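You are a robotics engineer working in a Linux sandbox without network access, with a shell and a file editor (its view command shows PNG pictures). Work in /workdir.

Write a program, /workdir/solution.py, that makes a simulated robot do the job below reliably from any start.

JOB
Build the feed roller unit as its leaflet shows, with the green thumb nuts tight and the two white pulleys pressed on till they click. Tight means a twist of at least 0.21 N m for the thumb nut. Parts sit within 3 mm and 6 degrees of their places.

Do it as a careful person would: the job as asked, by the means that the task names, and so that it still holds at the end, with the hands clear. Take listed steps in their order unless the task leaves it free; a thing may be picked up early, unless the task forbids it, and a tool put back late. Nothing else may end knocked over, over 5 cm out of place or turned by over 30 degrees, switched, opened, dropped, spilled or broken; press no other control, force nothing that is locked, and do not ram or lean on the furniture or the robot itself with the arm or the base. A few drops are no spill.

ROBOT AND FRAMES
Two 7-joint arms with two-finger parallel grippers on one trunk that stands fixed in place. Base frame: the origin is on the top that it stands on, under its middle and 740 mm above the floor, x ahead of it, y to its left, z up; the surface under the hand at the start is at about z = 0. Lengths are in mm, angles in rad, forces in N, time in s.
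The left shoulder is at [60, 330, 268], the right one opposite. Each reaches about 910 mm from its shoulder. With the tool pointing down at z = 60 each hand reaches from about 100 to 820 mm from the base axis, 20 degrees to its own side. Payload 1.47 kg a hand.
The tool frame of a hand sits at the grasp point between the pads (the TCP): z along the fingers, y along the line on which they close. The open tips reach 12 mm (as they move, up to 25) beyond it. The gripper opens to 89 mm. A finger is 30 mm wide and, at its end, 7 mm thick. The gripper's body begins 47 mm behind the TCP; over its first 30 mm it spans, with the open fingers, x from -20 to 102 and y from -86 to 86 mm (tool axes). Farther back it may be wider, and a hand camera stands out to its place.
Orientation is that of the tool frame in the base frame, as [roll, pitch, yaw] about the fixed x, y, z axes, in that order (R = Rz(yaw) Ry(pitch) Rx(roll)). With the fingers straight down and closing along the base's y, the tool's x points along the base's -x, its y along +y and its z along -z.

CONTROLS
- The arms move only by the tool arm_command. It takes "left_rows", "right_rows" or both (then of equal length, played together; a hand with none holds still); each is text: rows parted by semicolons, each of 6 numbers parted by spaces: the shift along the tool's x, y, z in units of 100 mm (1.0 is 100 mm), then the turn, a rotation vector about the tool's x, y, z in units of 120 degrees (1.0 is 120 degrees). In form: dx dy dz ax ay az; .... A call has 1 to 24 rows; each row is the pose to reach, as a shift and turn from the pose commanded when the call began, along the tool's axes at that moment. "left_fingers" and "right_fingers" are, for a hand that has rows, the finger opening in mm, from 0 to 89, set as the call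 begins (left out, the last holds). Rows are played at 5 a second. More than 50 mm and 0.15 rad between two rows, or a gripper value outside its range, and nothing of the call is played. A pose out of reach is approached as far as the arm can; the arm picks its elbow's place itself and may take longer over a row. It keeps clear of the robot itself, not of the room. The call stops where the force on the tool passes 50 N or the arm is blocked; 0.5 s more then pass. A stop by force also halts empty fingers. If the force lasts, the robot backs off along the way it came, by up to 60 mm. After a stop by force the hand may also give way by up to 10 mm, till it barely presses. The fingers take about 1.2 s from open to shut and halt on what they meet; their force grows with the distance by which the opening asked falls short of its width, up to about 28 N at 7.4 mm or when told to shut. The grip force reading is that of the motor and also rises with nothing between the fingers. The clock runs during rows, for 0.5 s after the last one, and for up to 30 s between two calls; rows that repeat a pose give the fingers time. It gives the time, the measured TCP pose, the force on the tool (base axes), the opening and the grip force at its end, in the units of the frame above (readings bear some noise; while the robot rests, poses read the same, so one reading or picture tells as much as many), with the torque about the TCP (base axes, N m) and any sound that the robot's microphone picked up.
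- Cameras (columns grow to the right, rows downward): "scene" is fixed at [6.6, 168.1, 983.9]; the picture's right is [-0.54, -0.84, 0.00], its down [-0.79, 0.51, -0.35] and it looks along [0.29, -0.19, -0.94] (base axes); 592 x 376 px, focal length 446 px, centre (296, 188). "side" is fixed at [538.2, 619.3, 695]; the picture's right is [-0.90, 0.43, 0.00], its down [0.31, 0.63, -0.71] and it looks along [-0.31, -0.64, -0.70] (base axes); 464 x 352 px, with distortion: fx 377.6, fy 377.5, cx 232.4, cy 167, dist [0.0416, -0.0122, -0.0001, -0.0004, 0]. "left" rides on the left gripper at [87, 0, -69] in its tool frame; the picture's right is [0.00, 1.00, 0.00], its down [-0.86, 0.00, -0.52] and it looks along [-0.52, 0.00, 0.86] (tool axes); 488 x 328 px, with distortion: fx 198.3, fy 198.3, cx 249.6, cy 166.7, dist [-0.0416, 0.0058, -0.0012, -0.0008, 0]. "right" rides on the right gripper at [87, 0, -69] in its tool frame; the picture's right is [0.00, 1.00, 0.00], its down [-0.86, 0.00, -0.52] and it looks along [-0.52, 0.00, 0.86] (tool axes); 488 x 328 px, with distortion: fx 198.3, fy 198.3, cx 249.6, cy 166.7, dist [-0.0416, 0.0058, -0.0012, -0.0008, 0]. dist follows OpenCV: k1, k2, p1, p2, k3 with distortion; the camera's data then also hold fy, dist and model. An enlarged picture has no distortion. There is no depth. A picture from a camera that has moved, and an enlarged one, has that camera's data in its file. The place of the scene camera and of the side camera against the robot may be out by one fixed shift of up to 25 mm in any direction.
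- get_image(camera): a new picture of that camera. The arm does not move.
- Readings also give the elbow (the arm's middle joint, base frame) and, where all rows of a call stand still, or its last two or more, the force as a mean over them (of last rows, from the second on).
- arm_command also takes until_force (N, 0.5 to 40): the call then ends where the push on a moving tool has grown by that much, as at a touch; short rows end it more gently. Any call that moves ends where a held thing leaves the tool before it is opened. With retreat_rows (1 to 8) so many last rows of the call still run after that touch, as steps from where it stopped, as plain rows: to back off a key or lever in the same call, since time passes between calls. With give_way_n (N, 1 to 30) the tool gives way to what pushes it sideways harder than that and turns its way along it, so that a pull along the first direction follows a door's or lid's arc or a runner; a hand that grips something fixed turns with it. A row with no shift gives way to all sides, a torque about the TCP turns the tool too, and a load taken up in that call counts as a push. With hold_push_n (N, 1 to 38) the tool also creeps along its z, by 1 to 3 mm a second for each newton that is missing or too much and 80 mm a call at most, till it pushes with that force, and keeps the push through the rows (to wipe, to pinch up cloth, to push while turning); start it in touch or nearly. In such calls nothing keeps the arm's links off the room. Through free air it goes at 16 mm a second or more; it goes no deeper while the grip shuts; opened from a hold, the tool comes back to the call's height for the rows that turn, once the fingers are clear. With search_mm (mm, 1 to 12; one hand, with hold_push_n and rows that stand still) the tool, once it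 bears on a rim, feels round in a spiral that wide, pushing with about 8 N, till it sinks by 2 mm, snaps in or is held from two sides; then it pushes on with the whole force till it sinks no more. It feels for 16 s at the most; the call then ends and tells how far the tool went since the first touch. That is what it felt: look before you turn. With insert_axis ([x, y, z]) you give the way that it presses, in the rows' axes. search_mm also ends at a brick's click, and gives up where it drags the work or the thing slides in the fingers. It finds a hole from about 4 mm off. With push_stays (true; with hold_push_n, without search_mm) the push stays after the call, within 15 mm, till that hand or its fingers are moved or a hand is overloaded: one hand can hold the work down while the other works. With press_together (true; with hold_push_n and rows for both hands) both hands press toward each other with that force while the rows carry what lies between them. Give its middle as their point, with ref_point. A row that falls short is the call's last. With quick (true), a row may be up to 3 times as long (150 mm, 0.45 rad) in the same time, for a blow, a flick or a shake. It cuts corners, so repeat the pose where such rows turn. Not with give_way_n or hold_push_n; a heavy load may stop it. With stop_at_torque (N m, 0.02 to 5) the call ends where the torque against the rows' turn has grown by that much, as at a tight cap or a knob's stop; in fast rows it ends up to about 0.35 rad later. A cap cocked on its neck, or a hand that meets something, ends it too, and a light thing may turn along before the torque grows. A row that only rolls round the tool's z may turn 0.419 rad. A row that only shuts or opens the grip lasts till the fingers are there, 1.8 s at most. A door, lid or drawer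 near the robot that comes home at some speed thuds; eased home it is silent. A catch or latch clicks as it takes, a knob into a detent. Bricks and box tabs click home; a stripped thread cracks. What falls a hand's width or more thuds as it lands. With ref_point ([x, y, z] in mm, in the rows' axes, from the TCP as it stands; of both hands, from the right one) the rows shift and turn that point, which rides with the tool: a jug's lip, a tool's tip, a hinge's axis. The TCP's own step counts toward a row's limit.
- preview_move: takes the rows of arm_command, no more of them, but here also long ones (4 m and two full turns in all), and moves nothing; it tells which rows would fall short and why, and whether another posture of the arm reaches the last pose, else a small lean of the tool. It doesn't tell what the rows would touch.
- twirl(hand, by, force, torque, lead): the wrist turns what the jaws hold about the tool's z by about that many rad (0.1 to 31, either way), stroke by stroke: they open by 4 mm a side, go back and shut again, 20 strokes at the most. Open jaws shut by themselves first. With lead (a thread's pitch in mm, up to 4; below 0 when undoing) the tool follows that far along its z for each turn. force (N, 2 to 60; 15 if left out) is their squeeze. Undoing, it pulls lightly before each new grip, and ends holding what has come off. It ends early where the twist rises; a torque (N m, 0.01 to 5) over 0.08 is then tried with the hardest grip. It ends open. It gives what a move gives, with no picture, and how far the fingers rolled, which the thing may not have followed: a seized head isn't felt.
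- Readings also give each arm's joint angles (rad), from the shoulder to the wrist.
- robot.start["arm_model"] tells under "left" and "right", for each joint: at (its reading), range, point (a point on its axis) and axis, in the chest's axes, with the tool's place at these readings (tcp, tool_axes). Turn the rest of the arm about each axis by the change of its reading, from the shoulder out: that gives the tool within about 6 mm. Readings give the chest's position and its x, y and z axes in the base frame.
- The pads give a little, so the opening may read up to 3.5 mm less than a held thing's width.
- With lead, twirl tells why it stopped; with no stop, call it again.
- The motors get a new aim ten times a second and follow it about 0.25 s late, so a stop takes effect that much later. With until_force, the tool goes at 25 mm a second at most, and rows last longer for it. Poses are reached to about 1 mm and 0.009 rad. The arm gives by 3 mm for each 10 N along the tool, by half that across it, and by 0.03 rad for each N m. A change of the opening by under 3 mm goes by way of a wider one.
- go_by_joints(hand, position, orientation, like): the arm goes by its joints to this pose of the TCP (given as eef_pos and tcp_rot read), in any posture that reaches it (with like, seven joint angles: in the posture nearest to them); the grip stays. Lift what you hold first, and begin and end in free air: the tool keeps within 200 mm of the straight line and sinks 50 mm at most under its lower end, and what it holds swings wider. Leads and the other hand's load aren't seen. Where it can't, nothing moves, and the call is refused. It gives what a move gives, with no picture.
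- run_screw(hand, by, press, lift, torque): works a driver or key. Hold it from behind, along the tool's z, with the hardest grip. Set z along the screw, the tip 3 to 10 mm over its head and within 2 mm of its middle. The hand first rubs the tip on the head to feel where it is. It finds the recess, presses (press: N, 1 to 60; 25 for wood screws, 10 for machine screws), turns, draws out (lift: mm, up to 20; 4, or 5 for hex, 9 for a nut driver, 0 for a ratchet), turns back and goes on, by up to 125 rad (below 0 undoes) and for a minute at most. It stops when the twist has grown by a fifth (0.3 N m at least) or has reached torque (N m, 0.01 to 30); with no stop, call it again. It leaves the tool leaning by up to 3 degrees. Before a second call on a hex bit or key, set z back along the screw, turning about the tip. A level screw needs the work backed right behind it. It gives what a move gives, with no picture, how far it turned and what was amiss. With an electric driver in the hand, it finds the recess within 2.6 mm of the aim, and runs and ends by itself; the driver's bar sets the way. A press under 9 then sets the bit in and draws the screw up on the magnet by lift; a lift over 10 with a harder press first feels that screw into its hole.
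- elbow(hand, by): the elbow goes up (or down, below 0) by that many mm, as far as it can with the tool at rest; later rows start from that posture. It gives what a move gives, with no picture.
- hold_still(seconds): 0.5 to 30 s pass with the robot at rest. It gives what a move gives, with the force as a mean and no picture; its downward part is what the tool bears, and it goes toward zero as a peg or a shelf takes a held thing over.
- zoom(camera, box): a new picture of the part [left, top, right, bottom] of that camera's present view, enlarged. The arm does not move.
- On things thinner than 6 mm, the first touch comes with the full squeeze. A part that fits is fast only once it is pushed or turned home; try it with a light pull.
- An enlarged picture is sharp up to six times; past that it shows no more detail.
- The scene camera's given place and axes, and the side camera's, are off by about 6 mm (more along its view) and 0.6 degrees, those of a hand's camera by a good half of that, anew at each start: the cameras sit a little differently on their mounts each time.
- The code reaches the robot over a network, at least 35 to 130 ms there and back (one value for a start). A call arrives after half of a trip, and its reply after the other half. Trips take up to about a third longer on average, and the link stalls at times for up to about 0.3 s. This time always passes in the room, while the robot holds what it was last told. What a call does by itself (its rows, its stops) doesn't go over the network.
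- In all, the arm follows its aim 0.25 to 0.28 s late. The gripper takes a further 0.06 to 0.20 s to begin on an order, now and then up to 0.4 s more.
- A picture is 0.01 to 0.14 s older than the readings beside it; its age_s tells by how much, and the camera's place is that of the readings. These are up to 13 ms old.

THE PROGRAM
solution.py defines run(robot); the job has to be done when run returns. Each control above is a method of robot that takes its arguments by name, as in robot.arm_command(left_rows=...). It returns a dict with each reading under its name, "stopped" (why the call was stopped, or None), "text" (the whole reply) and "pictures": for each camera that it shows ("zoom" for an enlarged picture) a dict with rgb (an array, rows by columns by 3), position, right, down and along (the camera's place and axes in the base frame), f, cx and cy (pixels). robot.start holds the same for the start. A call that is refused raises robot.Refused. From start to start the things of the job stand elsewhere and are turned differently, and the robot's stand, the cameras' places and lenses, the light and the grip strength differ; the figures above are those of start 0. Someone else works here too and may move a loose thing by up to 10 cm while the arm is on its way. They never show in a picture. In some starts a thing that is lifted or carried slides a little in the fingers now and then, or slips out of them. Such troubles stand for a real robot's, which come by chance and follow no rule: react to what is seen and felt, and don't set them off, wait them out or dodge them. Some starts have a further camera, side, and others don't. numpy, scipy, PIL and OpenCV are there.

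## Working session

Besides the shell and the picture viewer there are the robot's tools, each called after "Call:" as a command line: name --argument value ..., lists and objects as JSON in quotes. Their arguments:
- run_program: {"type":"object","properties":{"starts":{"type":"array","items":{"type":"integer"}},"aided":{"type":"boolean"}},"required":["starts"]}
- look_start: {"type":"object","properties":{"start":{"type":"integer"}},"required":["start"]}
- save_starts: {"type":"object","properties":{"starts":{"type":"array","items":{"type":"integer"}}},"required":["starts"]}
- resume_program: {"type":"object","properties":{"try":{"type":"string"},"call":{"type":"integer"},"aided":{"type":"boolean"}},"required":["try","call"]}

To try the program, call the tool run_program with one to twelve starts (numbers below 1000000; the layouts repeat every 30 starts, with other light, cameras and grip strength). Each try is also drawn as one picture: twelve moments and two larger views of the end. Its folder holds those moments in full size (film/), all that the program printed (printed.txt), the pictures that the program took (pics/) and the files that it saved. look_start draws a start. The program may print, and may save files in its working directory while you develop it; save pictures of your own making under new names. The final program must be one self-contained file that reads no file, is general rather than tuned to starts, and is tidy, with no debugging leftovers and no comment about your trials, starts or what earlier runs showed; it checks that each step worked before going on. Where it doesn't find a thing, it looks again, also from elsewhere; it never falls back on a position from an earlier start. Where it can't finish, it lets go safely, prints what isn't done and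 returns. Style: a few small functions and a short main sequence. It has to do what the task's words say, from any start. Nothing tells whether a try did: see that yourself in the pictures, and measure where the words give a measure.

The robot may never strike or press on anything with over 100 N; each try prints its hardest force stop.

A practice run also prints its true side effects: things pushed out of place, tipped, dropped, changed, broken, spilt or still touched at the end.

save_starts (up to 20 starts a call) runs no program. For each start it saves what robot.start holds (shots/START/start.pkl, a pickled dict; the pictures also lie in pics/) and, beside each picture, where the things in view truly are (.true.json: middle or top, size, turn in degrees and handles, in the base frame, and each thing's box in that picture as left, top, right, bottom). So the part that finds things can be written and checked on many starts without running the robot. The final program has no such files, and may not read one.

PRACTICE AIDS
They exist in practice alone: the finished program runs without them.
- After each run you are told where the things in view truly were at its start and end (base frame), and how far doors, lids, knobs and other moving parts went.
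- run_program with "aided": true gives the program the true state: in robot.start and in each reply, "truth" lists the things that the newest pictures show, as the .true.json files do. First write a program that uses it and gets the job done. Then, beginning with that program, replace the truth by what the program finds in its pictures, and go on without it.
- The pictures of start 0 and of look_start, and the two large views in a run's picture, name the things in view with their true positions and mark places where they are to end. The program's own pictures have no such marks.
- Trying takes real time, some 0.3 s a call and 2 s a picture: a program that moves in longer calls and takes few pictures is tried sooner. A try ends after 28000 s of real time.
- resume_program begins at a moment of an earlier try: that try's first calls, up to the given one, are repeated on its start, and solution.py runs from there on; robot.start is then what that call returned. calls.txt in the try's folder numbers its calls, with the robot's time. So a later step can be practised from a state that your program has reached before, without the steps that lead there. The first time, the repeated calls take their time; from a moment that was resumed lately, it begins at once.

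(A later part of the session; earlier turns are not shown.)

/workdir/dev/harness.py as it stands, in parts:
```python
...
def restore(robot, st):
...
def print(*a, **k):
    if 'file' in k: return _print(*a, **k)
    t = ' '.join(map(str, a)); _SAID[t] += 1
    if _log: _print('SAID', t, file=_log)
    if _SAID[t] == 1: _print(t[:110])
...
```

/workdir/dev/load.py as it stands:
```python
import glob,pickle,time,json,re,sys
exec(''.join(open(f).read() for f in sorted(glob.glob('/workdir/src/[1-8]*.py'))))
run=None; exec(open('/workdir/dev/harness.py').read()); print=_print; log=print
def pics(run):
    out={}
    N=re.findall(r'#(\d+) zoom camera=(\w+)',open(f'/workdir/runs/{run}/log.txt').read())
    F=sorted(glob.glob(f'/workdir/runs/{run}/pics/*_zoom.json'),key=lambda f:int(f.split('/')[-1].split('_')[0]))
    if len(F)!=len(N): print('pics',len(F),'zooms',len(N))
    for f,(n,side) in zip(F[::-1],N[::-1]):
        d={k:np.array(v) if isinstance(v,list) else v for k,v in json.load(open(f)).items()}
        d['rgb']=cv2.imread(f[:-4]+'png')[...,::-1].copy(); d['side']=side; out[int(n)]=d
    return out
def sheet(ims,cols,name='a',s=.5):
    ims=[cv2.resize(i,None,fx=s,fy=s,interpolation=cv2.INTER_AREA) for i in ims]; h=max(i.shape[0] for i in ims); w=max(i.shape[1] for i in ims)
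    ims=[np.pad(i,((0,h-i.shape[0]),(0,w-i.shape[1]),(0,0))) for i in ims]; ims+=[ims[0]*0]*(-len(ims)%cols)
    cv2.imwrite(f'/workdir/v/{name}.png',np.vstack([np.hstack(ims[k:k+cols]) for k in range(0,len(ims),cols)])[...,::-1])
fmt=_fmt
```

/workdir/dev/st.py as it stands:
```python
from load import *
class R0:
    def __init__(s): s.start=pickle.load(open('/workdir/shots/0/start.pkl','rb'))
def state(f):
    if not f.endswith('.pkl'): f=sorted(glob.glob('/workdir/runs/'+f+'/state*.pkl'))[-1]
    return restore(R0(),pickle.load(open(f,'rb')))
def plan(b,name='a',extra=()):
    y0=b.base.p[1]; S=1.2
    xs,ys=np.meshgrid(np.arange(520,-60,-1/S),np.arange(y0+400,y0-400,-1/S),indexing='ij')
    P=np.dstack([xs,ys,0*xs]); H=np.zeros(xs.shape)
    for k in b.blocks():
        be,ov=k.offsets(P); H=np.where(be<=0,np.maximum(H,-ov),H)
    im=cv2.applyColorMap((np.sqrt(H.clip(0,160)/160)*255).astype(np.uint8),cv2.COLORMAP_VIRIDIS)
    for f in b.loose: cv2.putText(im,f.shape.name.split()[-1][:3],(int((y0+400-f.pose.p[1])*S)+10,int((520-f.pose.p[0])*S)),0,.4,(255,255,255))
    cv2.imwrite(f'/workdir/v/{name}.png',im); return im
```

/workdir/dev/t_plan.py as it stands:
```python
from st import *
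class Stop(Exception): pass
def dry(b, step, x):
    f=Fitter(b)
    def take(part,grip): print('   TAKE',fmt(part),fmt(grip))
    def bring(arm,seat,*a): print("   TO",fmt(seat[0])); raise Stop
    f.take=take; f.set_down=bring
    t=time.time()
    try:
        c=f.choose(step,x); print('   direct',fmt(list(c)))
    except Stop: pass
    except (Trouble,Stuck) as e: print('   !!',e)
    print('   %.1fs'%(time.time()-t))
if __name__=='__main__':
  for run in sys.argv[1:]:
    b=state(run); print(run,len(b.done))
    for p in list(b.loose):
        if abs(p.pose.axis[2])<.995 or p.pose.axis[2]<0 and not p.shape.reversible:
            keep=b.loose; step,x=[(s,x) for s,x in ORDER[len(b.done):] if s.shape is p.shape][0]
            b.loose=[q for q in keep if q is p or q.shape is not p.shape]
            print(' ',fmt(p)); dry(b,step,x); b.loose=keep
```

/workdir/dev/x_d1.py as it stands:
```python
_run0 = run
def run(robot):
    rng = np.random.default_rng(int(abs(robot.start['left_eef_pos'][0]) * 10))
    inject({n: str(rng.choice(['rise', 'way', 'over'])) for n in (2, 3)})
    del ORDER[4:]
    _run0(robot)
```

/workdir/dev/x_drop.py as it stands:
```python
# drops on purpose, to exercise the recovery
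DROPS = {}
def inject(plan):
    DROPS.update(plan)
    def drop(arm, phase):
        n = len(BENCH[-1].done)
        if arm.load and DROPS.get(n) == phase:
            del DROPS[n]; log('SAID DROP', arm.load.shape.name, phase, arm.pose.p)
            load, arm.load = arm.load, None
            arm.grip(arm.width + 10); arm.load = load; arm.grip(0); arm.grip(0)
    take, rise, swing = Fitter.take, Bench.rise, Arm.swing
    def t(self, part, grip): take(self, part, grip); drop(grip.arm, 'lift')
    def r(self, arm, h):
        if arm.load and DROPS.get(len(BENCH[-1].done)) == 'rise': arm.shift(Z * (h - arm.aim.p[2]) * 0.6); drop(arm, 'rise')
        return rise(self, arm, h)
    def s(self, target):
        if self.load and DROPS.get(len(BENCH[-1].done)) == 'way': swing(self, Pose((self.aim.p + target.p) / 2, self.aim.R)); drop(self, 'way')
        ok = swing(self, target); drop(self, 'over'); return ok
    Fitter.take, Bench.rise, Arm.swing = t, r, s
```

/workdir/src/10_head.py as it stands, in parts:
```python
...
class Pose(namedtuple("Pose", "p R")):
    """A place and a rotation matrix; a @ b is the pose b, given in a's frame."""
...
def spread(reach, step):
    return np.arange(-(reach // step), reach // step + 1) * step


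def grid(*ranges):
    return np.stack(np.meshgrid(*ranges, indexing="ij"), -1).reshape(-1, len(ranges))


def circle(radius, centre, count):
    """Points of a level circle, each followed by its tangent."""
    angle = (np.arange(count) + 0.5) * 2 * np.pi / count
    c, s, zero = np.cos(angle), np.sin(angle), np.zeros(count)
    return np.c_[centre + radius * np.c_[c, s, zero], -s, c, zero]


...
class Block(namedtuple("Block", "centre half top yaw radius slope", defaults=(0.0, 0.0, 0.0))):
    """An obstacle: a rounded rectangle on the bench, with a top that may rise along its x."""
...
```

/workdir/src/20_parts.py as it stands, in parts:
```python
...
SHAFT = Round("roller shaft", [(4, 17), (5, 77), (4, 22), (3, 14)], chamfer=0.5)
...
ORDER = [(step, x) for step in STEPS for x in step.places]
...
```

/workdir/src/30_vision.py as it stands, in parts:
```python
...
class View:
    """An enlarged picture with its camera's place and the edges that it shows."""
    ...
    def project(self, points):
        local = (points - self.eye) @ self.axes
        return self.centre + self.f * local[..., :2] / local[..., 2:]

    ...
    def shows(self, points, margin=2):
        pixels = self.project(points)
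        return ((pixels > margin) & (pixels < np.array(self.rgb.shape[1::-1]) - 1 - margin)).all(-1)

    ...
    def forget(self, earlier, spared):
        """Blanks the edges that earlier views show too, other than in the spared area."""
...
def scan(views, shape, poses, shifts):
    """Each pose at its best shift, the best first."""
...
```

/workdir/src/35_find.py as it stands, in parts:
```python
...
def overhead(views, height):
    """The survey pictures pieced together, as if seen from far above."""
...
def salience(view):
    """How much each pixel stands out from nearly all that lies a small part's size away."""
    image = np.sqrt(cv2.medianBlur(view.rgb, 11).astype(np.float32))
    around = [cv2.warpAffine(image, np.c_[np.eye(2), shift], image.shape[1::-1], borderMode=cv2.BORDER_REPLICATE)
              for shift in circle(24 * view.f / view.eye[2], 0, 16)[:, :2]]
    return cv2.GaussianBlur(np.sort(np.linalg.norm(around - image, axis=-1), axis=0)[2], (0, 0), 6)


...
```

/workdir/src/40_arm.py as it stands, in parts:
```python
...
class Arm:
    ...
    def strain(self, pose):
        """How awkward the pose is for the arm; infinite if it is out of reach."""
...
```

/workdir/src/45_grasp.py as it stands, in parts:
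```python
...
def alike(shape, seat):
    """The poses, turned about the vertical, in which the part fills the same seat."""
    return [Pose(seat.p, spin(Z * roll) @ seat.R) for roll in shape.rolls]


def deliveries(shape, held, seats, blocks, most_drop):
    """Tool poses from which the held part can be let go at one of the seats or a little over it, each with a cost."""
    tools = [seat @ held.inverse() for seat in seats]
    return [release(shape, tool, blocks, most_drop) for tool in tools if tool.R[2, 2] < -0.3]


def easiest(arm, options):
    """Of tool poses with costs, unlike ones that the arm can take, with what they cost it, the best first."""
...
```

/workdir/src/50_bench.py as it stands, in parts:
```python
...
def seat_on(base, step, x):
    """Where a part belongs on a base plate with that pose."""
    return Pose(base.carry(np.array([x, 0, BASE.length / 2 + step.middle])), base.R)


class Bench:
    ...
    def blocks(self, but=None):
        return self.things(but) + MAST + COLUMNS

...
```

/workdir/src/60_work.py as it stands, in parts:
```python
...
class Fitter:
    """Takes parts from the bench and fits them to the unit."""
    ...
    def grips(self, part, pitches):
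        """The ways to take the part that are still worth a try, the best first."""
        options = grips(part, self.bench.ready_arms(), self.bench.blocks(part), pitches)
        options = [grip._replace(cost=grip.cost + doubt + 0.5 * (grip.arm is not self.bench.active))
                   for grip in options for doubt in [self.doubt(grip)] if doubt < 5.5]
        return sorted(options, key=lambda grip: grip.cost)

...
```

Call:
run_program --starts '[16,17,18,19,20,26]'

```text
start 16: the program ran to its end; ended at 1577 s after 886 calls; force stops 1, the hardest at 50 N; side effects: none; picture: runs/023_start16/film.png
truly, at the start (base frame, mm): bronze bush middle [422.0, 367.0, 9.0], turned 116.0 degrees; roller shaft middle [392.0, 544.0, 75.0], turned 90.0 degrees; feed roller middle [290.0, 763.0, 11.0], turned -116.0 degrees; feed roller middle [127.0, 487.0, 11.0], turned 176.0 degrees; short sleeve middle [269.0, 651.0, 23.0], turned 7.0 degrees; long pillar middle [392.0, 656.0, 52.0], turned 90.0 degrees; bronze bush middle [155.0, 639.0, 9.0], turned 35.0 degrees; bronze bush middle [284.0, 168.0, 17.0], turned 164.0 degrees; roller shaft middle [382.0, 268.0, 75.0], turned 90.0 degrees; feed roller middle [60.0, 431.0, 11.0], turned -69.0 degrees; feed roller middle [30.0, 217.0, 11.0], turned 57.0 degrees; short sleeve middle [459.0, 531.0, 15.0], turned 15.0 degrees; long pillar middle [382.0, 156.0, 52.0], turned 90.0 degrees; bronze bush middle [449.0, 224.0, 9.0], turned -122.0 degrees; top plate middle [382.0, 410.0, 5.0], turned -90.0 degrees; thumb nut middle [108.0, 697.0, 8.0], turned 49.0 degrees
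truly, at the end (base frame, mm): bronze bush middle [422.0, 367.0, 9.0], turned 116.0 degrees; roller shaft middle [262.0, 426.0, 73.0], turned 11.0 degrees; feed roller middle [290.0, 763.0, 11.0], turned -116.0 degrees; feed roller middle [127.0, 487.0, 11.0], turned 176.0 degrees; short sleeve middle [269.0, 651.0, 23.0], turned 7.0 degrees; long pillar middle [392.0, 656.0, 52.0], turned 90.0 degrees; bronze bush middle [262.0, 392.0, 16.0], turned 78.0 degrees; bronze bush middle [262.0, 426.0, 16.0], turned 46.0 degrees; roller shaft middle [262.0, 391.0, 73.0], turned -121.0 degrees; feed roller middle [60.0, 431.0, 11.0], turned -69.0 degrees; feed roller middle [30.0, 217.0, 11.0], turned 57.0 degrees; short sleeve middle [459.0, 531.0, 15.0], turned 15.0 degrees; long pillar middle [382.0, 156.0, 52.0], turned 90.0 degrees; bronze bush middle [449.0, 224.0, 9.0], turned -122.0 degrees; top plate middle [382.0, 410.0, 5.0], turned -90.0 degrees; thumb nut middle [108.0, 697.0, 8.0], turned 49.0 degrees
the bronze bush does not go in
the roller shaft slipped out of the fingers
the roller shaft is not on the unit
done 4 calls 886 clock 1576.6 real 2113 cpu 435

start 17: the program ran to its end; ended at 1792 s after 949 calls; force stops 0; side effects: none; picture: runs/023_start17/film.png
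truly, at the start (base frame, mm): bronze bush middle [53.0, 639.0, 9.0], turned 100.0 degrees; roller shaft middle [382.0, 552.0, 75.0], turned 90.0 degrees; feed roller middle [179.0, 746.0, 11.0], turned 151.0 degrees; feed roller middle [118.0, 581.0, 11.0], turned -161.0 degrees; short sleeve middle [430.0, 421.0, 15.0], turned -37.0 degrees; long pillar middle [382.0, 664.0, 52.0], turned 90.0 degrees; bronze bush middle [112.0, 525.0, 9.0], turned 29.0 degrees; bronze bush middle [212.0, 115.0, 9.0], turned 5.0 degrees; roller shaft middle [361.0, 280.0, 75.0], turned 91.0 degrees; feed roller middle [335.0, 341.0, 11.0], turned -111.0 degrees; feed roller middle [403.0, 106.0, 11.0], turned 91.0 degrees; short sleeve middle [71.0, 433.0, 15.0], turned -79.0 degrees; long pillar middle [364.0, 168.0, 52.0], turned 91.0 degrees; bronze bush middle [439.0, 344.0, 9.0], turned -26.0 degrees; top plate middle [382.0, 410.0, 5.0], turned -90.0 degrees; thumb nut middle [178.0, 418.0, 8.0], turned -55.0 degrees
truly, at the end (base frame, mm): bronze bush middle [261.0, 426.0, 16.0], turned -109.0 degrees; roller shaft middle [261.0, 425.0, 73.0], turned -39.0 degrees; feed roller middle [179.0, 746.0, 11.0], turned 151.0 degrees; feed roller middle [118.0, 581.0, 11.0], turned -161.0 degrees; short sleeve middle [430.0, 421.0, 15.0], turned -37.0 degrees; long pillar middle [382.0, 664.0, 52.0], turned 90.0 degrees; bronze bush middle [261.0, 391.0, 16.0], turned -112.0 degrees; bronze bush middle [205.0, 415.0, 9.0], turned 136.0 degrees; roller shaft middle [279.0, 649.0, 13.0], turned 170.0 degrees; feed roller middle [335.0, 341.0, 11.0], turned -111.0 degrees; feed roller middle [403.0, 106.0, 11.0], turned 91.0 degrees; short sleeve middle [71.0, 433.0, 15.0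], turned -79.0 degrees; long pillar middle [364.0, 168.0, 52.0], turned 91.0 degrees; bronze bush middle [196.0, 481.0, 9.0], turned -159.0 degrees; top plate middle [382.0, 410.0, 5.0], turned -90.0 degrees; thumb nut middle [177.0, 418.0, 8.0], turned -55.0 degrees
the bronze bush slipped out of the fingers
the bronze bush is not on the unit
the left arm cannot bring the bronze bush to its place
the roller shaft slipped out of the fingers
the roller shaft is not on the unit
RuntimeError: time cap
done 3 calls 950 clock 1791.5 real 2428 cpu 568

start 18: the program ran to its end; ended at 1418 s after 547 calls; force stops 0; side effects: none; picture: runs/023_start18/film.png
truly, at the start (base frame, mm): bronze bush middle [133.0, -126.0, 9.0], turned 33.0 degrees; roller shaft middle [396.0, -159.0, 75.0], turned 80.0 degrees; feed roller middle [417.0, -104.0, 19.0], turned 80.0 degrees; feed roller middle [293.0, 71.0, 11.0], turned 34.0 degrees; short sleeve middle [338.0, -154.0, 23.0], turned -63.0 degrees; long pillar middle [415.0, -48.0, 52.0], turned 80.0 degrees; bronze bush middle [271.0, -23.0, 17.0], turned 76.0 degrees; bronze bush middle [434.0, -441.0, 9.0], turned -21.0 degrees; roller shaft middle [382.0, -432.0, 75.0], turned 90.0 degrees; feed roller middle [351.0, -258.0, 11.0], turned 57.0 degrees; feed roller middle [385.0, -602.0, 11.0], turned 137.0 degrees; short sleeve middle [56.0, -573.0, 15.0], turned 142.0 degrees; long pillar middle [382.0, -544.0, 52.0], turned 90.0 degrees; bronze bush middle [223.0, -615.0, 9.0], turned -58.0 degrees; top plate middle [414.0, -311.0, 5.0], turned -108.0 degrees; thumb nut middle [264.0, -81.0, 16.0], turned 106.0 degrees
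truly, at the end (base frame, mm): bronze bush middle [262.0, -307.0, 16.0], turned 86.0 degrees; roller shaft middle [329.0, -218.0, 65.0], turned 81.0 degrees; feed roller middle [417.0, -104.0, 19.0], turned 80.0 degrees; feed roller middle [293.0, 71.0, 11.0], turned 34.0 degrees; short sleeve middle [338.0, -154.0, 23.0], turned -63.0 degrees; long pillar middle [415.0, -48.0, 52.0], turned 80.0 degrees; bronze bush middle [262.0, -273.0, 16.0], turned 104.0 degrees; bronze bush middle [434.0, -441.0, 9.0], turned -21.0 degrees; roller shaft middle [382.0, -432.0, 75.0], turned 90.0 degrees; feed roller middle [351.0, -258.0, 11.0], turned 57.0 degrees; feed roller middle [385.0, -602.0, 11.0], turned 137.0 degrees; short sleeve middle [56.0, -573.0, 15.0], turned 142.0 degrees; long pillar middle [382.0, -544.0, 52.0], turned 90.0 degrees; bronze bush middle [223.0, -615.0, 9.0], turned -58.0 degrees; top plate middle [414.0, -311.0, 5.0], turned -108.0 degrees; thumb nut middle [264.0, -81.0, 16.0], turned 106.0 degrees
the roller shaft slipped out of the fingers
the roller shaft is not on the unit
RuntimeError: time cap
done 2 calls 548 clock 1417.9 real 2409 cpu 886

start 19: the program ran to its end; ended at 1334 s after 550 calls; force stops 4, the hardest at 62 N; side effects: none; picture: runs/023_start19/film.png
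truly, at the start (base frame, mm): bronze bush middle [141.0, -258.0, 9.0], turned 163.0 degrees; roller shaft middle [391.0, -30.0, 75.0], turned 95.0 degrees; feed roller middle [432.0, -117.0, 11.0], turned -21.0 degrees; feed roller middle [102.0, 40.0, 11.0], turned 130.0 degrees; short sleeve middle [291.0, 86.0, 23.0], turned -10.0 degrees; long pillar middle [382.0, 82.0, 52.0], turned 95.0 degrees; bronze bush middle [137.0, -204.0, 9.0], turned -22.0 degrees; bronze bush middle [122.0, -431.0, 9.0], turned -79.0 degrees; roller shaft middle [395.0, -344.0, 75.0], turned 98.0 degrees; feed roller middle [410.0, -399.0, 19.0], turned -26.0 degrees; feed roller middle [80.0, -483.0, 11.0], turned -162.0 degrees; short sleeve middle [333.0, -160.0, 15.0], turned 4.0 degrees; long pillar middle [412.0, -455.0, 52.0], turned 98.0 degrees; bronze bush middle [433.0, -227.0, 9.0], turned 180.0 degrees; top plate middle [382.0, -190.0, 5.0], turned -90.0 degrees; thumb nut middle [133.0, -78.0, 8.0], turned 105.0 degrees
truly, at the end (base frame, mm): bronze bush middle [141.0, -258.0, 9.0], turned 163.0 degrees; roller shaft middle [391.0, -30.0, 75.0], turned 95.0 degrees; feed roller middle [432.0, -117.0, 11.0], turned -21.0 degrees; feed roller middle [102.0, 40.0, 11.0], turned 130.0 degrees; short sleeve middle [291.0, 86.0, 23.0], turned -10.0 degrees; long pillar middle [382.0, 82.0, 52.0], turned 95.0 degrees; bronze bush middle [261.0, -207.0, 16.0], turned -102.0 degrees; bronze bush middle [122.0, -431.0, 9.0], turned -79.0 degrees; roller shaft middle [153.0, -220.0, 5.0], turned 0.0 degrees; feed roller middle [410.0, -399.0, 19.0], turned -26.0 degrees; feed roller middle [80.0, -483.0, 11.0], turned -162.0 degrees; short sleeve middle [333.0, -160.0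, 15.0], turned 4.0 degrees; long pillar middle [412.0, -455.0, 52.0], turned 98.0 degrees; bronze bush middle [261.0, -173.0, 16.0], turned -73.0 degrees; top plate middle [382.0, -190.0, 5.0], turned -90.0 degrees; thumb nut middle [133.0, -78.0, 8.0], turned 105.0 degrees
the roller shaft slipped out of the fingers
the roller shaft is not on the unit
RuntimeError: time cap
done 2 calls 551 clock 1333.7 real 2405 cpu 934

start 20: the program ran to its end; ended at 1515 s after 662 calls; force stops 42, the hardest at 79 N; side effects: none; picture: runs/023_start20/film.png
truly, at the start (base frame, mm): bronze bush middle [182.0, 169.0, 17.0], turned 96.0 degrees; roller shaft middle [286.0, 68.0, 75.0], turned 71.0 degrees; feed roller middle [287.0, 196.0, 19.0], turned 133.0 degrees; feed roller middle [440.0, -111.0, 11.0], turned -136.0 degrees; short sleeve middle [77.0, -72.0, 15.0], turned 58.0 degrees; long pillar middle [323.0, 173.0, 52.0], turned 71.0 degrees; bronze bush middle [387.0, 190.0, 9.0], turned -128.0 degrees; bronze bush middle [217.0, -413.0, 9.0], turned -18.0 degrees; roller shaft middle [382.0, -237.0, 75.0], turned 88.0 degrees; feed roller middle [144.0, -90.0, 11.0], turned -40.0 degrees; feed roller middle [120.0, -149.0, 11.0], turned 80.0 degrees; short sleeve middle [379.0, -286.0, 23.0], turned 134.0 degrees; long pillar middle [378.0, -349.0, 52.0], turned 88.0 degrees; bronze bush middle [343.0, -59.0, 9.0], turned 144.0 degrees; top plate middle [382.0, -90.0, 5.0], turned -90.0 degrees; thumb nut middle [392.0, 57.0, 8.0], turned -134.0 degrees
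truly, at the end (base frame, mm): bronze bush middle [262.0, -73.0, 16.0], turned 90.0 degrees; roller shaft middle [286.0, 68.0, 75.0], turned 71.0 degrees; feed roller middle [287.0, 196.0, 19.0], turned 133.0 degrees; feed roller middle [440.0, -111.0, 11.0], turned -136.0 degrees; short sleeve middle [77.0, -72.0, 15.0], turned 58.0 degrees; long pillar middle [323.0, 173.0, 52.0], turned 71.0 degrees; bronze bush middle [262.0, -107.0, 16.0], turned 150.0 degrees; bronze bush middle [217.0, -413.0, 9.0], turned -18.0 degrees; roller shaft middle [316.0, -90.0, 5.0], turned 5.0 degrees; feed roller middle [144.0, -90.0, 11.0], turned -40.0 degrees; feed roller middle [120.0, -149.0, 11.0], turned 80.0 degrees; short sleeve middle [379.0, -286.0, 23.0], turned 134.0 degrees; long pillar middle [378.0, -349.0, 52.0], turned 88.0 degrees; bronze bush middle [343.0, -59.0, 9.0], turned 144.0 degrees; top plate middle [382.0, -90.0, 5.0], turned -90.0 degrees; thumb nut middle [392.0, 57.0, 8.0], turned -134.0 degrees
the roller shaft slipped out of the fingers
the roller shaft is not on the unit
RuntimeError: time cap
done 2 calls 663 clock 1514.6 real 2402 cpu 833

start 26: the program ran to its end; ended at 696 s after 379 calls; force stops 0; side effects: none; picture: runs/023_start26/film.png
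truly, at the start (base frame, mm): bronze bush middle [499.0, 210.0, 9.0], turned 160.0 degrees; roller shaft middle [331.0, 102.0, 75.0], turned 90.0 degrees; feed roller middle [116.0, -26.0, 11.0], turned -39.0 degrees; feed roller middle [-13.0, 151.0, 11.0], turned 16.0 degrees; short sleeve middle [306.0, 278.0, 15.0], turned -142.0 degrees; long pillar middle [331.0, 214.0, 52.0], turned 90.0 degrees; bronze bush middle [195.0, 306.0, 9.0], turned 104.0 degrees; bronze bush middle [392.0, -97.0, 9.0], turned -106.0 degrees; roller shaft middle [332.0, -182.0, 75.0], turned 90.0 degrees; feed roller middle [277.0, -261.0, 19.0], turned 137.0 degrees; feed roller middle [183.0, -322.0, 16.0], turned 54.0 degrees; short sleeve middle [4.0, -232.0, 15.0], turned 26.0 degrees; long pillar middle [332.0, -294.0, 52.0], turned 90.0 degrees; bronze bush middle [458.0, -351.0, 9.0], turned 35.0 degrees; top plate middle [332.0, -40.0, 5.0], turned -90.0 degrees; thumb nut middle [287.0, 39.0, 8.0], turned -24.0 degrees
truly, at the end (base frame, mm): bronze bush middle [499.0, 210.0, 9.0], turned 160.0 degrees; roller shaft middle [212.0, -57.0, 73.0], turned -171.0 degrees; feed roller middle [116.0, -26.0, 11.0], turned -39.0 degrees; feed roller middle [-13.0, 151.0, 11.0], turned 16.0 degrees; short sleeve middle [306.0, 278.0, 15.0], turned -142.0 degrees; long pillar middle [331.0, 214.0, 52.0], turned 90.0 degrees; bronze bush middle [195.0, 306.0, 9.0], turned 104.0 degrees; bronze bush middle [211.0, -23.0, 16.0], turned 26.0 degrees; roller shaft middle [211.0, -23.0, 73.0], turned 120.0 degrees; feed roller middle [277.0, -261.0, 19.0], turned 137.0 degrees; feed roller middle [183.0, -322.0, 16.0], turned 54.0 degrees; short sleeve middle [4.0, -232.0, 15.0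], turned 26.0 degrees; long pillar middle [332.0, -294.0, 52.0], turned 90.0 degrees; bronze bush middle [212.0, -57.0, 16.0], turned -149.0 degrees; top plate middle [332.0, -40.0, 5.0], turned -90.0 degrees; thumb nut middle [287.0, 39.0, 8.0], turned -24.0 degrees
the roller shaft slipped out of the fingers
the roller shaft is not on the unit
done 4 calls 379 clock 695.7 real 859 cpu 209
```

```bash
cd /workdir; f(){ sed 's/ ax\[[^]]*\]//g; s/  */ /g; s/T \[[^]]*\]//; s/\[ /[/g; s/ \]/]/g' | cut -c1-${1:-200}; }; for s in 16 19 20; do echo == $s; grep -n -E 'stopped' runs/023_start$s/log.txt | grep -v 'F changed' | grep -v 'left the too' | head -5 | f 270; done; for s in 16 17 18 19 20 26; do echo == $s; grep -E '^SAID DROP|== examine shaft.*-> shaft|>> (clasp|restage) shaft' runs/023_start$s/log.txt | tail -n +3 | f 150; done
```

```text
== 16
394: #296 arm_command until_force=8 left_rows=7:[-0.3 -0.1 134. -0. 0.1 -0.] -> t554 p [263.9, 392.7, 76.9] F [1.0, 0.5, -1.4]  w 22.0 27.9 stopped in row 7: F passed its limit at 50 N (the readings are from after the stop); the commanded pose is now {'stopped in row 7 
== 19
505: #377 arm_command right_rows=7:[27.48 0. 129.27 0. 0. 0.] -> t710 p [674.3, -498.9, 268.0] F [2.0, -1.9, 3.6]  w 22.4 0.0 stopped in row 7: F passed its limit at 62 N (the readings are from after the stop); the commanded pose is now {'stopped in row 7 (right hand)':
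509: #381 arm_command right_rows=10:[27.5 130. 129.39 0. 0. 0.] -> t718 p [683.0, -504.8, 267.7] F [-0.7, 0.3, 1.9]  w 17.5 0.1 stopped in row 10: F passed its limit at 52 N (the readings are from after the stop); the commanded pose is no {'stopped in row 10 (right hand
520: #392 arm_command right_rows=7:[0. 0. 134.2 0. 0. 0.] -> t738 p [649.2, -449.8, 265.4] F [-2.3, 0.2, 1.8]  w 18.3 0.7 stopped in row 7: F passed its limit at 59 N (the readings are from after the stop); the commanded pose is now {'stopped in row 7 (right hand)': 'th
523: #395 arm_command right_rows=7:[0. 0. 134.78 0. 0. 0.] -> t742 p [626.9, -445.7, 257.5] F [-2.2, 0.5, 2.2]  w 18.2 0.1 stopped in row 7: F passed its limit at 50 N (the readings are from after the stop); the commanded pose is now {'stopped in row 7 (right hand)': 't
== 20
540: #405 arm_command right_rows=8:[0. 0. 149.3 0. 0. 0.] -> t883 p [675.2, -336.1, 265.1] F [-1.8, 0.6, 3.5]  w 4.9 0.3 stopped in row 8: F passed its limit at 79 N (the readings are from after the stop); the commanded pose is now {'stopped in row 8 (right hand)': 'the
543: #408 arm_command right_rows=7:[0. 0. 137.29 0. 0. 0.] -> t887 p [655.4, -327.4, 265.2] F [-0.2, 0.6, 2.2]  w 9.5 0.0 stopped in row 7: F passed its limit at 76 N (the readings are from after the stop); the commanded pose is now {'stopped in row 7 (right hand)': 'th
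546: #411 arm_command right_rows=7:[0. 0. 122.51 0. 0. 0.] -> t893 p [677.3, -340.7, 265.3] F [-1.0, -0.9, 3.6]  w 9.6 0.9 stopped in row 7: F passed its limit at 64 N (the readings are from after the stop); the commanded pose is now {'stopped in row 7 (right hand)': 't
553: #418 arm_command right_rows=7:[0. 0. 139.14 0. 0. 0.] -> t905 p [676.1, -316.7, 265.4] F [-1.9, 0.3, 2.0]  w 9.8 0.8 stopped in row 7: F passed its limit at 67 N (the readings are from after the stop); the commanded pose is now {'stopped in row 7 (right hand)': 'th
556: #421 arm_command right_rows=7:[0. 0. 137.73 0. 0. 0.] -> t910 p [654.3, -325.6, 265.4] F [-0.6, 0.4, 0.7]  w 9.4 0.8 stopped in row 7: F passed its limit at 77 N (the readings are from after the stop); the commanded pose is now {'stopped in row 7 (right hand)': 'th
== 16
>> clasp shaft [382.6 268.6 73.5] t0/159 s0.67 grip 1.3 left pitch 0 tool [382.6 268.6 105.6] tilt 0 yaw -24 held [0. 0. 32.2]
SAID DROP roller shaft over [263.2 426.3 273.8]
== examine shaft [206.2 446.1 12.] t90/-168 s0.32 -> shaft [201.2 444.5 15.4] t79/10 s0.68 cpu64 #724
>> clasp shaft [393.3 543.9 72.7] t0/148 s0.63 grip 1.3 left pitch 0 tool [393.3 543.9 104.9] tilt 0 yaw 144 held [0. 0. 32.2]
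>> restage shaft [201.2 444.5 15.4] t79/10 s0.68
>> clasp shaft [201.2 444.5 15.4] t79/10 s0.68 grip 4.3 left pitch 75 tool [194. 452.3 34.6] tilt 24 yaw -176 held [-7.6 0. 20.6]
SAID DROP roller shaft way [196.6 581.6 229.5]
== examine shaft [172.6 582.7 12.] t90/-168 s0.30 -> shaft [168.5 585.3 9.1] t84/10 s0.59 cpu58 #787
>> clasp shaft [168.5 585.3 9.1] t84/10 s0.59 grip 5.7 left pitch 60 tool [173.4 586.1 32.8] tilt 24 yaw -170 held [-5.3 0. 23.7]
== 17
>> clasp shaft [382.7 552. 75.] t0/-120 s0.69 grip 1.3 left pitch 0 tool [382.7 551.9 107.2] tilt 0 yaw 60 held [0. 0. 32.2]
SAID DROP roller shaft over [261.9 425.8 272.8]
>> clasp shaft [362.6 279.6 74.6] t0/-173 s0.64 grip 1.7 left pitch 0 tool [362.6 279.6 106.8] tilt 0 yaw 12 held [0. 0. 32.2]
SAID DROP roller shaft way [311.6 335.4 284.7]
== examine shaft [327.4 262.5 12.] t90/-81 s0.40 -> shaft [327.5 263.1 12.6] t90/-81 s0.53 cpu56 #891
>> restage shaft [327.5 263.1 12.6] t90/-81 s0.53
>> clasp shaft [327.5 263.1 12.6] t90/-81 s0.53 grip 3.2 left pitch 90 tool [329.8 248.2 36.7] tilt 0 yaw 99 held [15. 0. 24.2]
== examine shaft [280. 648.4 13.] t90/140 s1.00 -> shaft [280.7 649. 12.2] t90/140 s0.55 cpu53 #915
>> restage shaft [280.7 649. 12.2] t90/140 s0.55
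>> clasp shaft [280.7 649. 12.2] t90/140 s0.55 grip 2.7 left pitch -90 tool [286. 644.6 36.4] tilt 0 yaw 140 held [7. 0. 24.2]
== examine shaft [280.6 648.5 12.] t90/80 s0.36 -> shaft [280.3 649. 12.2] t90/80 s0.52 cpu56 #949
>> restage shaft [280.3 649. 12.2] t90/80 s0.52
>> clasp shaft [280.3 649. 12.2] t90/80 s0.52 grip 2.7 left pitch -90 tool [282.5 661.7 36.5] tilt 0 yaw 80 held [-13. 0. 24.2]
== 18
>> clasp shaft [395.9 -158. 76.5] t0/-162 s0.71 grip 1.4 left pitch 0 tool [395.9 -158. 108.7] tilt 0 yaw 12 held [0. 0. 32.2]
SAID DROP roller shaft way [331.3 -216.7 273.9]
== 19
>> clasp shaft [395.1 -343.6 74.7] t0/175 s0.58 grip 0.7 right pitch 0 tool [395. -343.6 106.9] tilt 0 yaw 0 held [0. 0. 32.2]
SAID DROP roller shaft over [261.6 -172.1 273.4]
== 20
>> clasp shaft [382. -237.4 75.2] t0/-137 s0.65 grip 0.6 right pitch 0 tool [381.9 -237.4 107.4] tilt 0 yaw 48 held [0. 0. 32.2]
SAID DROP roller shaft way [321.3 -155.4 272.7]
== 26
>> clasp shaft [331.7 -181. 74.8] t0/49 s0.62 grip 0.6 right pitch 0 tool [331.7 -181. 107.] tilt 0 yaw 48 held [0. 0. 32.2]
SAID DROP roller shaft over [212. -22.5 274.2]
>> clasp shaft [332.2 100.6 74.2] t0/-143 s0.66 grip 0.7 right pitch 0 tool [332.1 100.6 106.4] tilt 0 yaw 36 held [0. 0. 32.2]
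SAID DROP roller shaft rise [330.1 102.6 223.1]
== examine shaft [332.2 100.6 74.2] t0/-143 s0.66 -> shaft [331.6 103.3 74.7] t0/-175 s0.67 cpu1 #353
>> clasp shaft [331.6 103.3 74.7] t0/-175 s0.67 grip 0.7 right pitch 0 tool [331.6 103.3 106.8] tilt 0 yaw -0 held [0. 0. 32.2]
```

```bash
cd /workdir && f(){ sed 's/ ax\[[^]]*\]//g; s/  */ /g; s/T \[[^]]*\]//; s/\[ /[/g; s/ \]/]/g; s/<<run.*> ->/->/; s/shaft //g' | cut -c1-${1:-200}; }; for s in 18 19 20; do echo == $s; awk '/SAID DROP/{f=1} f' runs/023_start$s/log.txt | grep -E '^== (examine|hints_in)' | head -17 | f 170; done; cd dev; cat > t_x.py <<'EOF'
from st import *
ims=[]
for run in ('023_start20','023_start19'):
    b=state(run); T=pickle.load(open(f'../runs/{run}/tiles.pkl','rb'))
    st=pickle.load(open(sorted(glob.glob(f'../runs/{run}/state*'))[-1],'rb')); st['tiles']=T; b=restore(R0(),st)
    o=overhead(b.tiles,0.).rgb.clip(0,255).astype(np.uint8)
    for k in b.fixtures:
        if k.slope: print(run,k.centre,k.half)
    for x in (0,500,600,700): o[(x+150)//2,::4]=(255,0,0)
    ims.append(o[::-1,::-1])
sheet(ims,1,'a',1.0)
EOF
python3 t_x.py
```

```text
== 18
== examine [395.9 -158. 76.5] t0/-162 s0.71 -> None cpu4 #360
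== hints_in -> [] cpu6 #362
== hints_in -> [[536. -60.4 12.] t90/36 s0.28 | [533.4 -62.9 12.] t90/37 s0.28] cpu4 #364
== hints_in -> [] cpu2 #367
== hints_in -> [] cpu1 #370
== hints_in -> [] cpu1 #372
== hints_in -> [] cpu2 #375
== hints_in -> [] cpu3 #378
== hints_in -> [] cpu2 #380
== hints_in -> [] cpu2 #383
== hints_in -> [] cpu2 #385
== hints_in -> [] cpu5 #388
== hints_in -> [] cpu4 #390
== examine [533.4 -62.9 12.] t90/37 s0.28 -> None cpu56 #406
== hints_in -> [[278.8 -150.2 12.] t90/171 s0.26 | [373.7 -23.9 12.] t90/-9 s0.22 | [373.4 -24.2 12.] t90/-9 s0.21 | [523.7 -95.4 12.] t90/4 s0.25 | [482.4 -133.6 12.] t9
== examine [215.3 -57. 12.] t90/-102 s0.30 -> None cpu58 #418
== hints_in -> [[339.3 -405.3 12.] t90/-179 s0.28 | [486.9 -338.5 12.] t90/-89 s0.26 | [402.7 -267.8 12.] t90/-106 s0.27 | [487.3 -338.3 12.] t90/-88 s0.25 | [479.3 -195.
== 19
== examine [395.1 -343.6 74.7] t0/175 s0.58 -> None cpu4 #356
== hints_in -> [[155.2 -223.1 12.] t90/89 s0.28] cpu5 #358
== hints_in -> [[155.4 -220.3 12.] t90/90 s0.24] cpu6 #360
== hints_in -> [[157.5 -216.1 12.] t90/91 s0.33 | [156.6 -219.3 12.] t90/90 s0.35] cpu7 #362
== examine [156.6 -219.3 12.] t90/90 s0.35 -> None cpu60 #373
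== hints_in -> [[684.7 -476.2 12.] t90/88 s0.35 | [685.1 -476.4 12.] t90/89 s0.34] cpu5 #375
== examine [684.7 -476.2 12.] t90/88 s0.35 -> None cpu60 #409
== hints_in -> [[153.6 -213.4 12.] t90/91 s0.31 | [153.6 -213.6 12.] t90/91 s0.29] cpu3 #412
== hints_in -> [] cpu2 #414
== hints_in -> [] cpu1 #417
== hints_in -> [] cpu1 #420
== hints_in -> [] cpu2 #422
== hints_in -> [] cpu1 #425
== hints_in -> [] cpu1 #427
== hints_in -> [] cpu2 #429
== hints_in -> [[352.6 -334.6 12.] t90/-172 s0.24 | [479. -297.2 12.] t90/90 s0.41 | [478.9 -311.4 12.] t90/-90 s0.48 | [260. -348.2 12.] t90/-172 s0.25 | [356.4 -485.9 1
== examine [478.9 -311.4 12.] t90/-90 s0.48 -> None cpu56 #441
== 20
== examine [382. -237.4 75.2] t0/-137 s0.65 -> None cpu3 #346
== hints_in -> [[697.3 -343. 12.] t90/93 s0.25 | [697.4 -326.8 12.] t90/91 s0.25] cpu6 #348
== hints_in -> [[319.8 -116. 12.] t90/96 s0.25 | [318.8 -111.9 12.] t90/96 s0.24 | [317.1 -107.5 12.] t90/94 s0.26 | [317.5 -110.8 12.] t90/94 s0.27] cpu5 #350
== hints_in -> [[324.4 -132.2 12.] t90/95 s0.19 | [324.2 -120. 12.] t90/95 s0.19] cpu3 #352
== hints_in -> [[313. -91.2 12.] t90/-85 s0.29 | [312.5 -89.4 12.] t90/-84 s0.27 | [313. -86.7 12.] t90/-87 s0.25 | [312.6 -90.1 12.] t90/-85 s0.28 | [312.7 -90.6 12.] t9
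== hints_in -> [] cpu2 #357
== hints_in -> [] cpu2 #360
== hints_in -> [] cpu2 #362
== hints_in -> [] cpu0 #365
== hints_in -> [] cpu3 #368
== hints_in -> [] cpu1 #371
== hints_in -> [] cpu6 #373
== hints_in -> [] cpu2 #375
== examine [313. -91.2 12.] t90/-85 s0.29 -> None cpu56 #386
== examine [317.5 -110.8 12.] t90/94 s0.27 -> None cpu59 #400
== examine [697.4 -326.8 12.] t90/91 s0.25 -> None cpu58 #466
== examine [697.3 -343. 12.] t90/93 s0.25 -> None cpu64 #539
023_start20 [521. 674.   0.] (95, np.int32(214))
023_start20 [579. -24.   0.] (95, np.int32(215))
023_start20 [ 583. -658.    0.] (95, np.int32(214))
023_start19 [519. 572.   0.] (95, np.int32(214))
023_start19 [ 573. -196.    0.] (95, np.int32(218))
023_start19 [ 589. -758.    0.] (95, np.int32(216))
```

View /workdir/v/a.png

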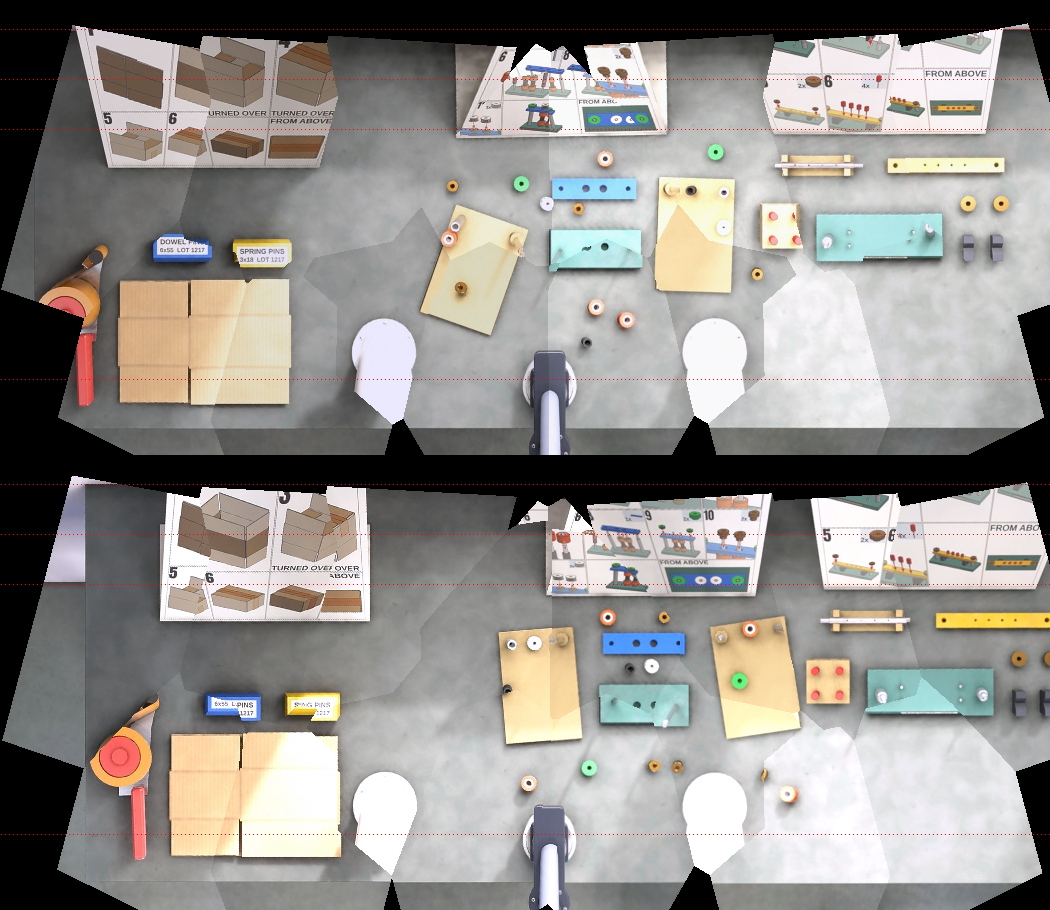

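```bash
cd /workdir && python3 - <<'EOF'
import cv2,numpy as np
ims=[cv2.imread(f) for f in ('runs/023_start19/0373_examine.jpg','runs/023_start20/0386_examine.jpg','runs/023_start17/0915_examine.jpg')]
w=max(i.shape[1] for i in ims); cv2.imwrite('v/b.png',cv2.resize(np.vstack([np.pad(i,((0,0),(0,w-i.shape[1]),(0,0))) for i in ims]),None,fx=.8,fy=.8,interpolation=cv2.INTER_AREA))
EOF
grep -h -B1 -E '^== examine.*#(373)$' runs/023_start19/log.txt | cut -c1-150;  grep -h -B1 -E '^== examine.*#(386|400)$' runs/023_start20/log.txt | cut -c1-150
```

```text
   fits examine shaft [ 153.1 -219.4    3.7] t89/-90 s0.50
== examine shaft [ 156.6 -219.3   12. ] t90/90 s0.35 -> None cpu60 #373
   fits examine shaft [314.7 -90.1  12.6] t99/-85 s0.38
== examine shaft [313.  -91.2  12. ] t90/-85 s0.29 -> None cpu56 #386
--
   fits examine shaft [313.8 -89.1   6.7] t92/94 s0.44
== examine shaft [ 317.5 -110.8   12. ] t90/94 s0.27 -> None cpu59 #400
```

View /workdir/v/b.png

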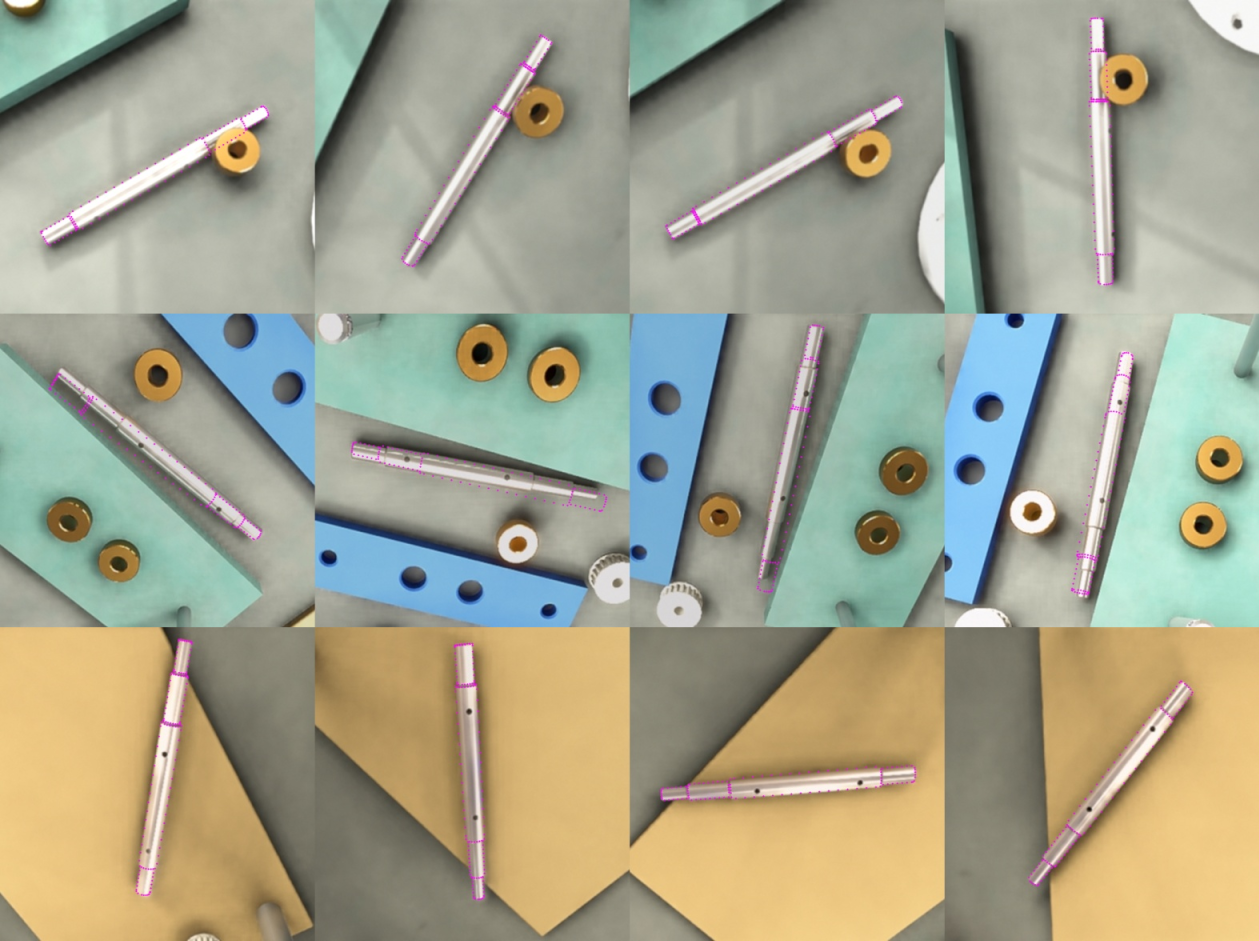

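```bash
cd /workdir/dev; cat >> st.py <<'EOF'
def full(run,f=None):
    st=pickle.load(open(f or sorted(glob.glob(f'/workdir/runs/{run}/state*'))[-1],'rb')); st['tiles']=pickle.load(open(f'/workdir/runs/{run}/tiles.pkl','rb')); return restore(R0(),st)
def viewer(run,b):
    P=pics(run); A={a.side:a for a in b.arms}
    return P,lambda n,d=260: View(P[n],d,A[P[n]['side']].error,A[P[n]['side']].grey)
EOF
cat > t_x.py <<'EOF'
from st import *
run='023_start18'; b=full(run); P,V=viewer(run,b); ims=[]
true=Pose(np.array([329.5,-217.5,65.]),np.eye(3))
for n in sorted(P):
    if n>360 and P[n]['position'][2]>450:
        v=V(n,500)
        if not v.shows(true.p): continue
        s0=scan([v],SHAFT,[true],grid(spread(4,1.),spread(4,1.),[0.]))[0].score
        v.forget(b.tiles,Block(b.base.p*Y,(700,0),0)); s1=scan([v],SHAFT,[true],grid(spread(4,1.),spread(4,1.),[0.]))[0].score
        u,w=v.project(true.p).astype(int); print(n,v.eye.round(),round(s0,2),round(s1,2),salience(v)[w,u].round(2))
        im=v.rgb.copy(); ims.append(im.copy()); im[np.linalg.norm(v.field,axis=2)>.6]=(255,0,0); cv2.circle(im,(u,w),40,(0,255,0)); ims.append(im)
sheet(ims[:4],2,'a',1.0)
EOF
python3 t_x.py
cat > t_y.py <<'EOF'
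from t_plan import *
b=state('023_start17'); f=Fitter(b); part=[p for p in b.loose if p.shape is SHAFT][0]; step,x=ORDER[len(b.done)]; print(fmt(part),len(b.done))
G=f.grips(part,range(-60,61,15)); print(len(G))
for g in G[:14]:
    D=deliveries(SHAFT,g.held,alike(SHAFT,seat_on(g.arm.base,step,x)),b.blocks(part),60)
    print(fmt(g),'fin',sum(np.isfinite(c) for c,_ in D),'reach',sum(np.isfinite(g.arm.strain(t)) for c,t in D),'both',len(easiest(g.arm,D)))
EOF
python3 t_y.py
```

```text
362 [ 396. -106.  491.] 0.26 0.15 0.5
364 [ 396. -344.  491.] 0.23 0.18 0.56
370 [ 383. -326.  492.] 0.23 0.22 0.54
372 [136. -16. 492.] 0.17 0.11 1.01
410 [400.  -7. 492.] 0.27 0.16 0.79
420 [ 399. -236.  489.] 0.24 0.2 0.38
443 [ 384. -220.  492.] 0.29 0.26 0.53
445 [140.  92. 493.] 0.35 0.19 1.2
shaft [280.3 649.   12.2] t90/80 s0.52 3
0
```

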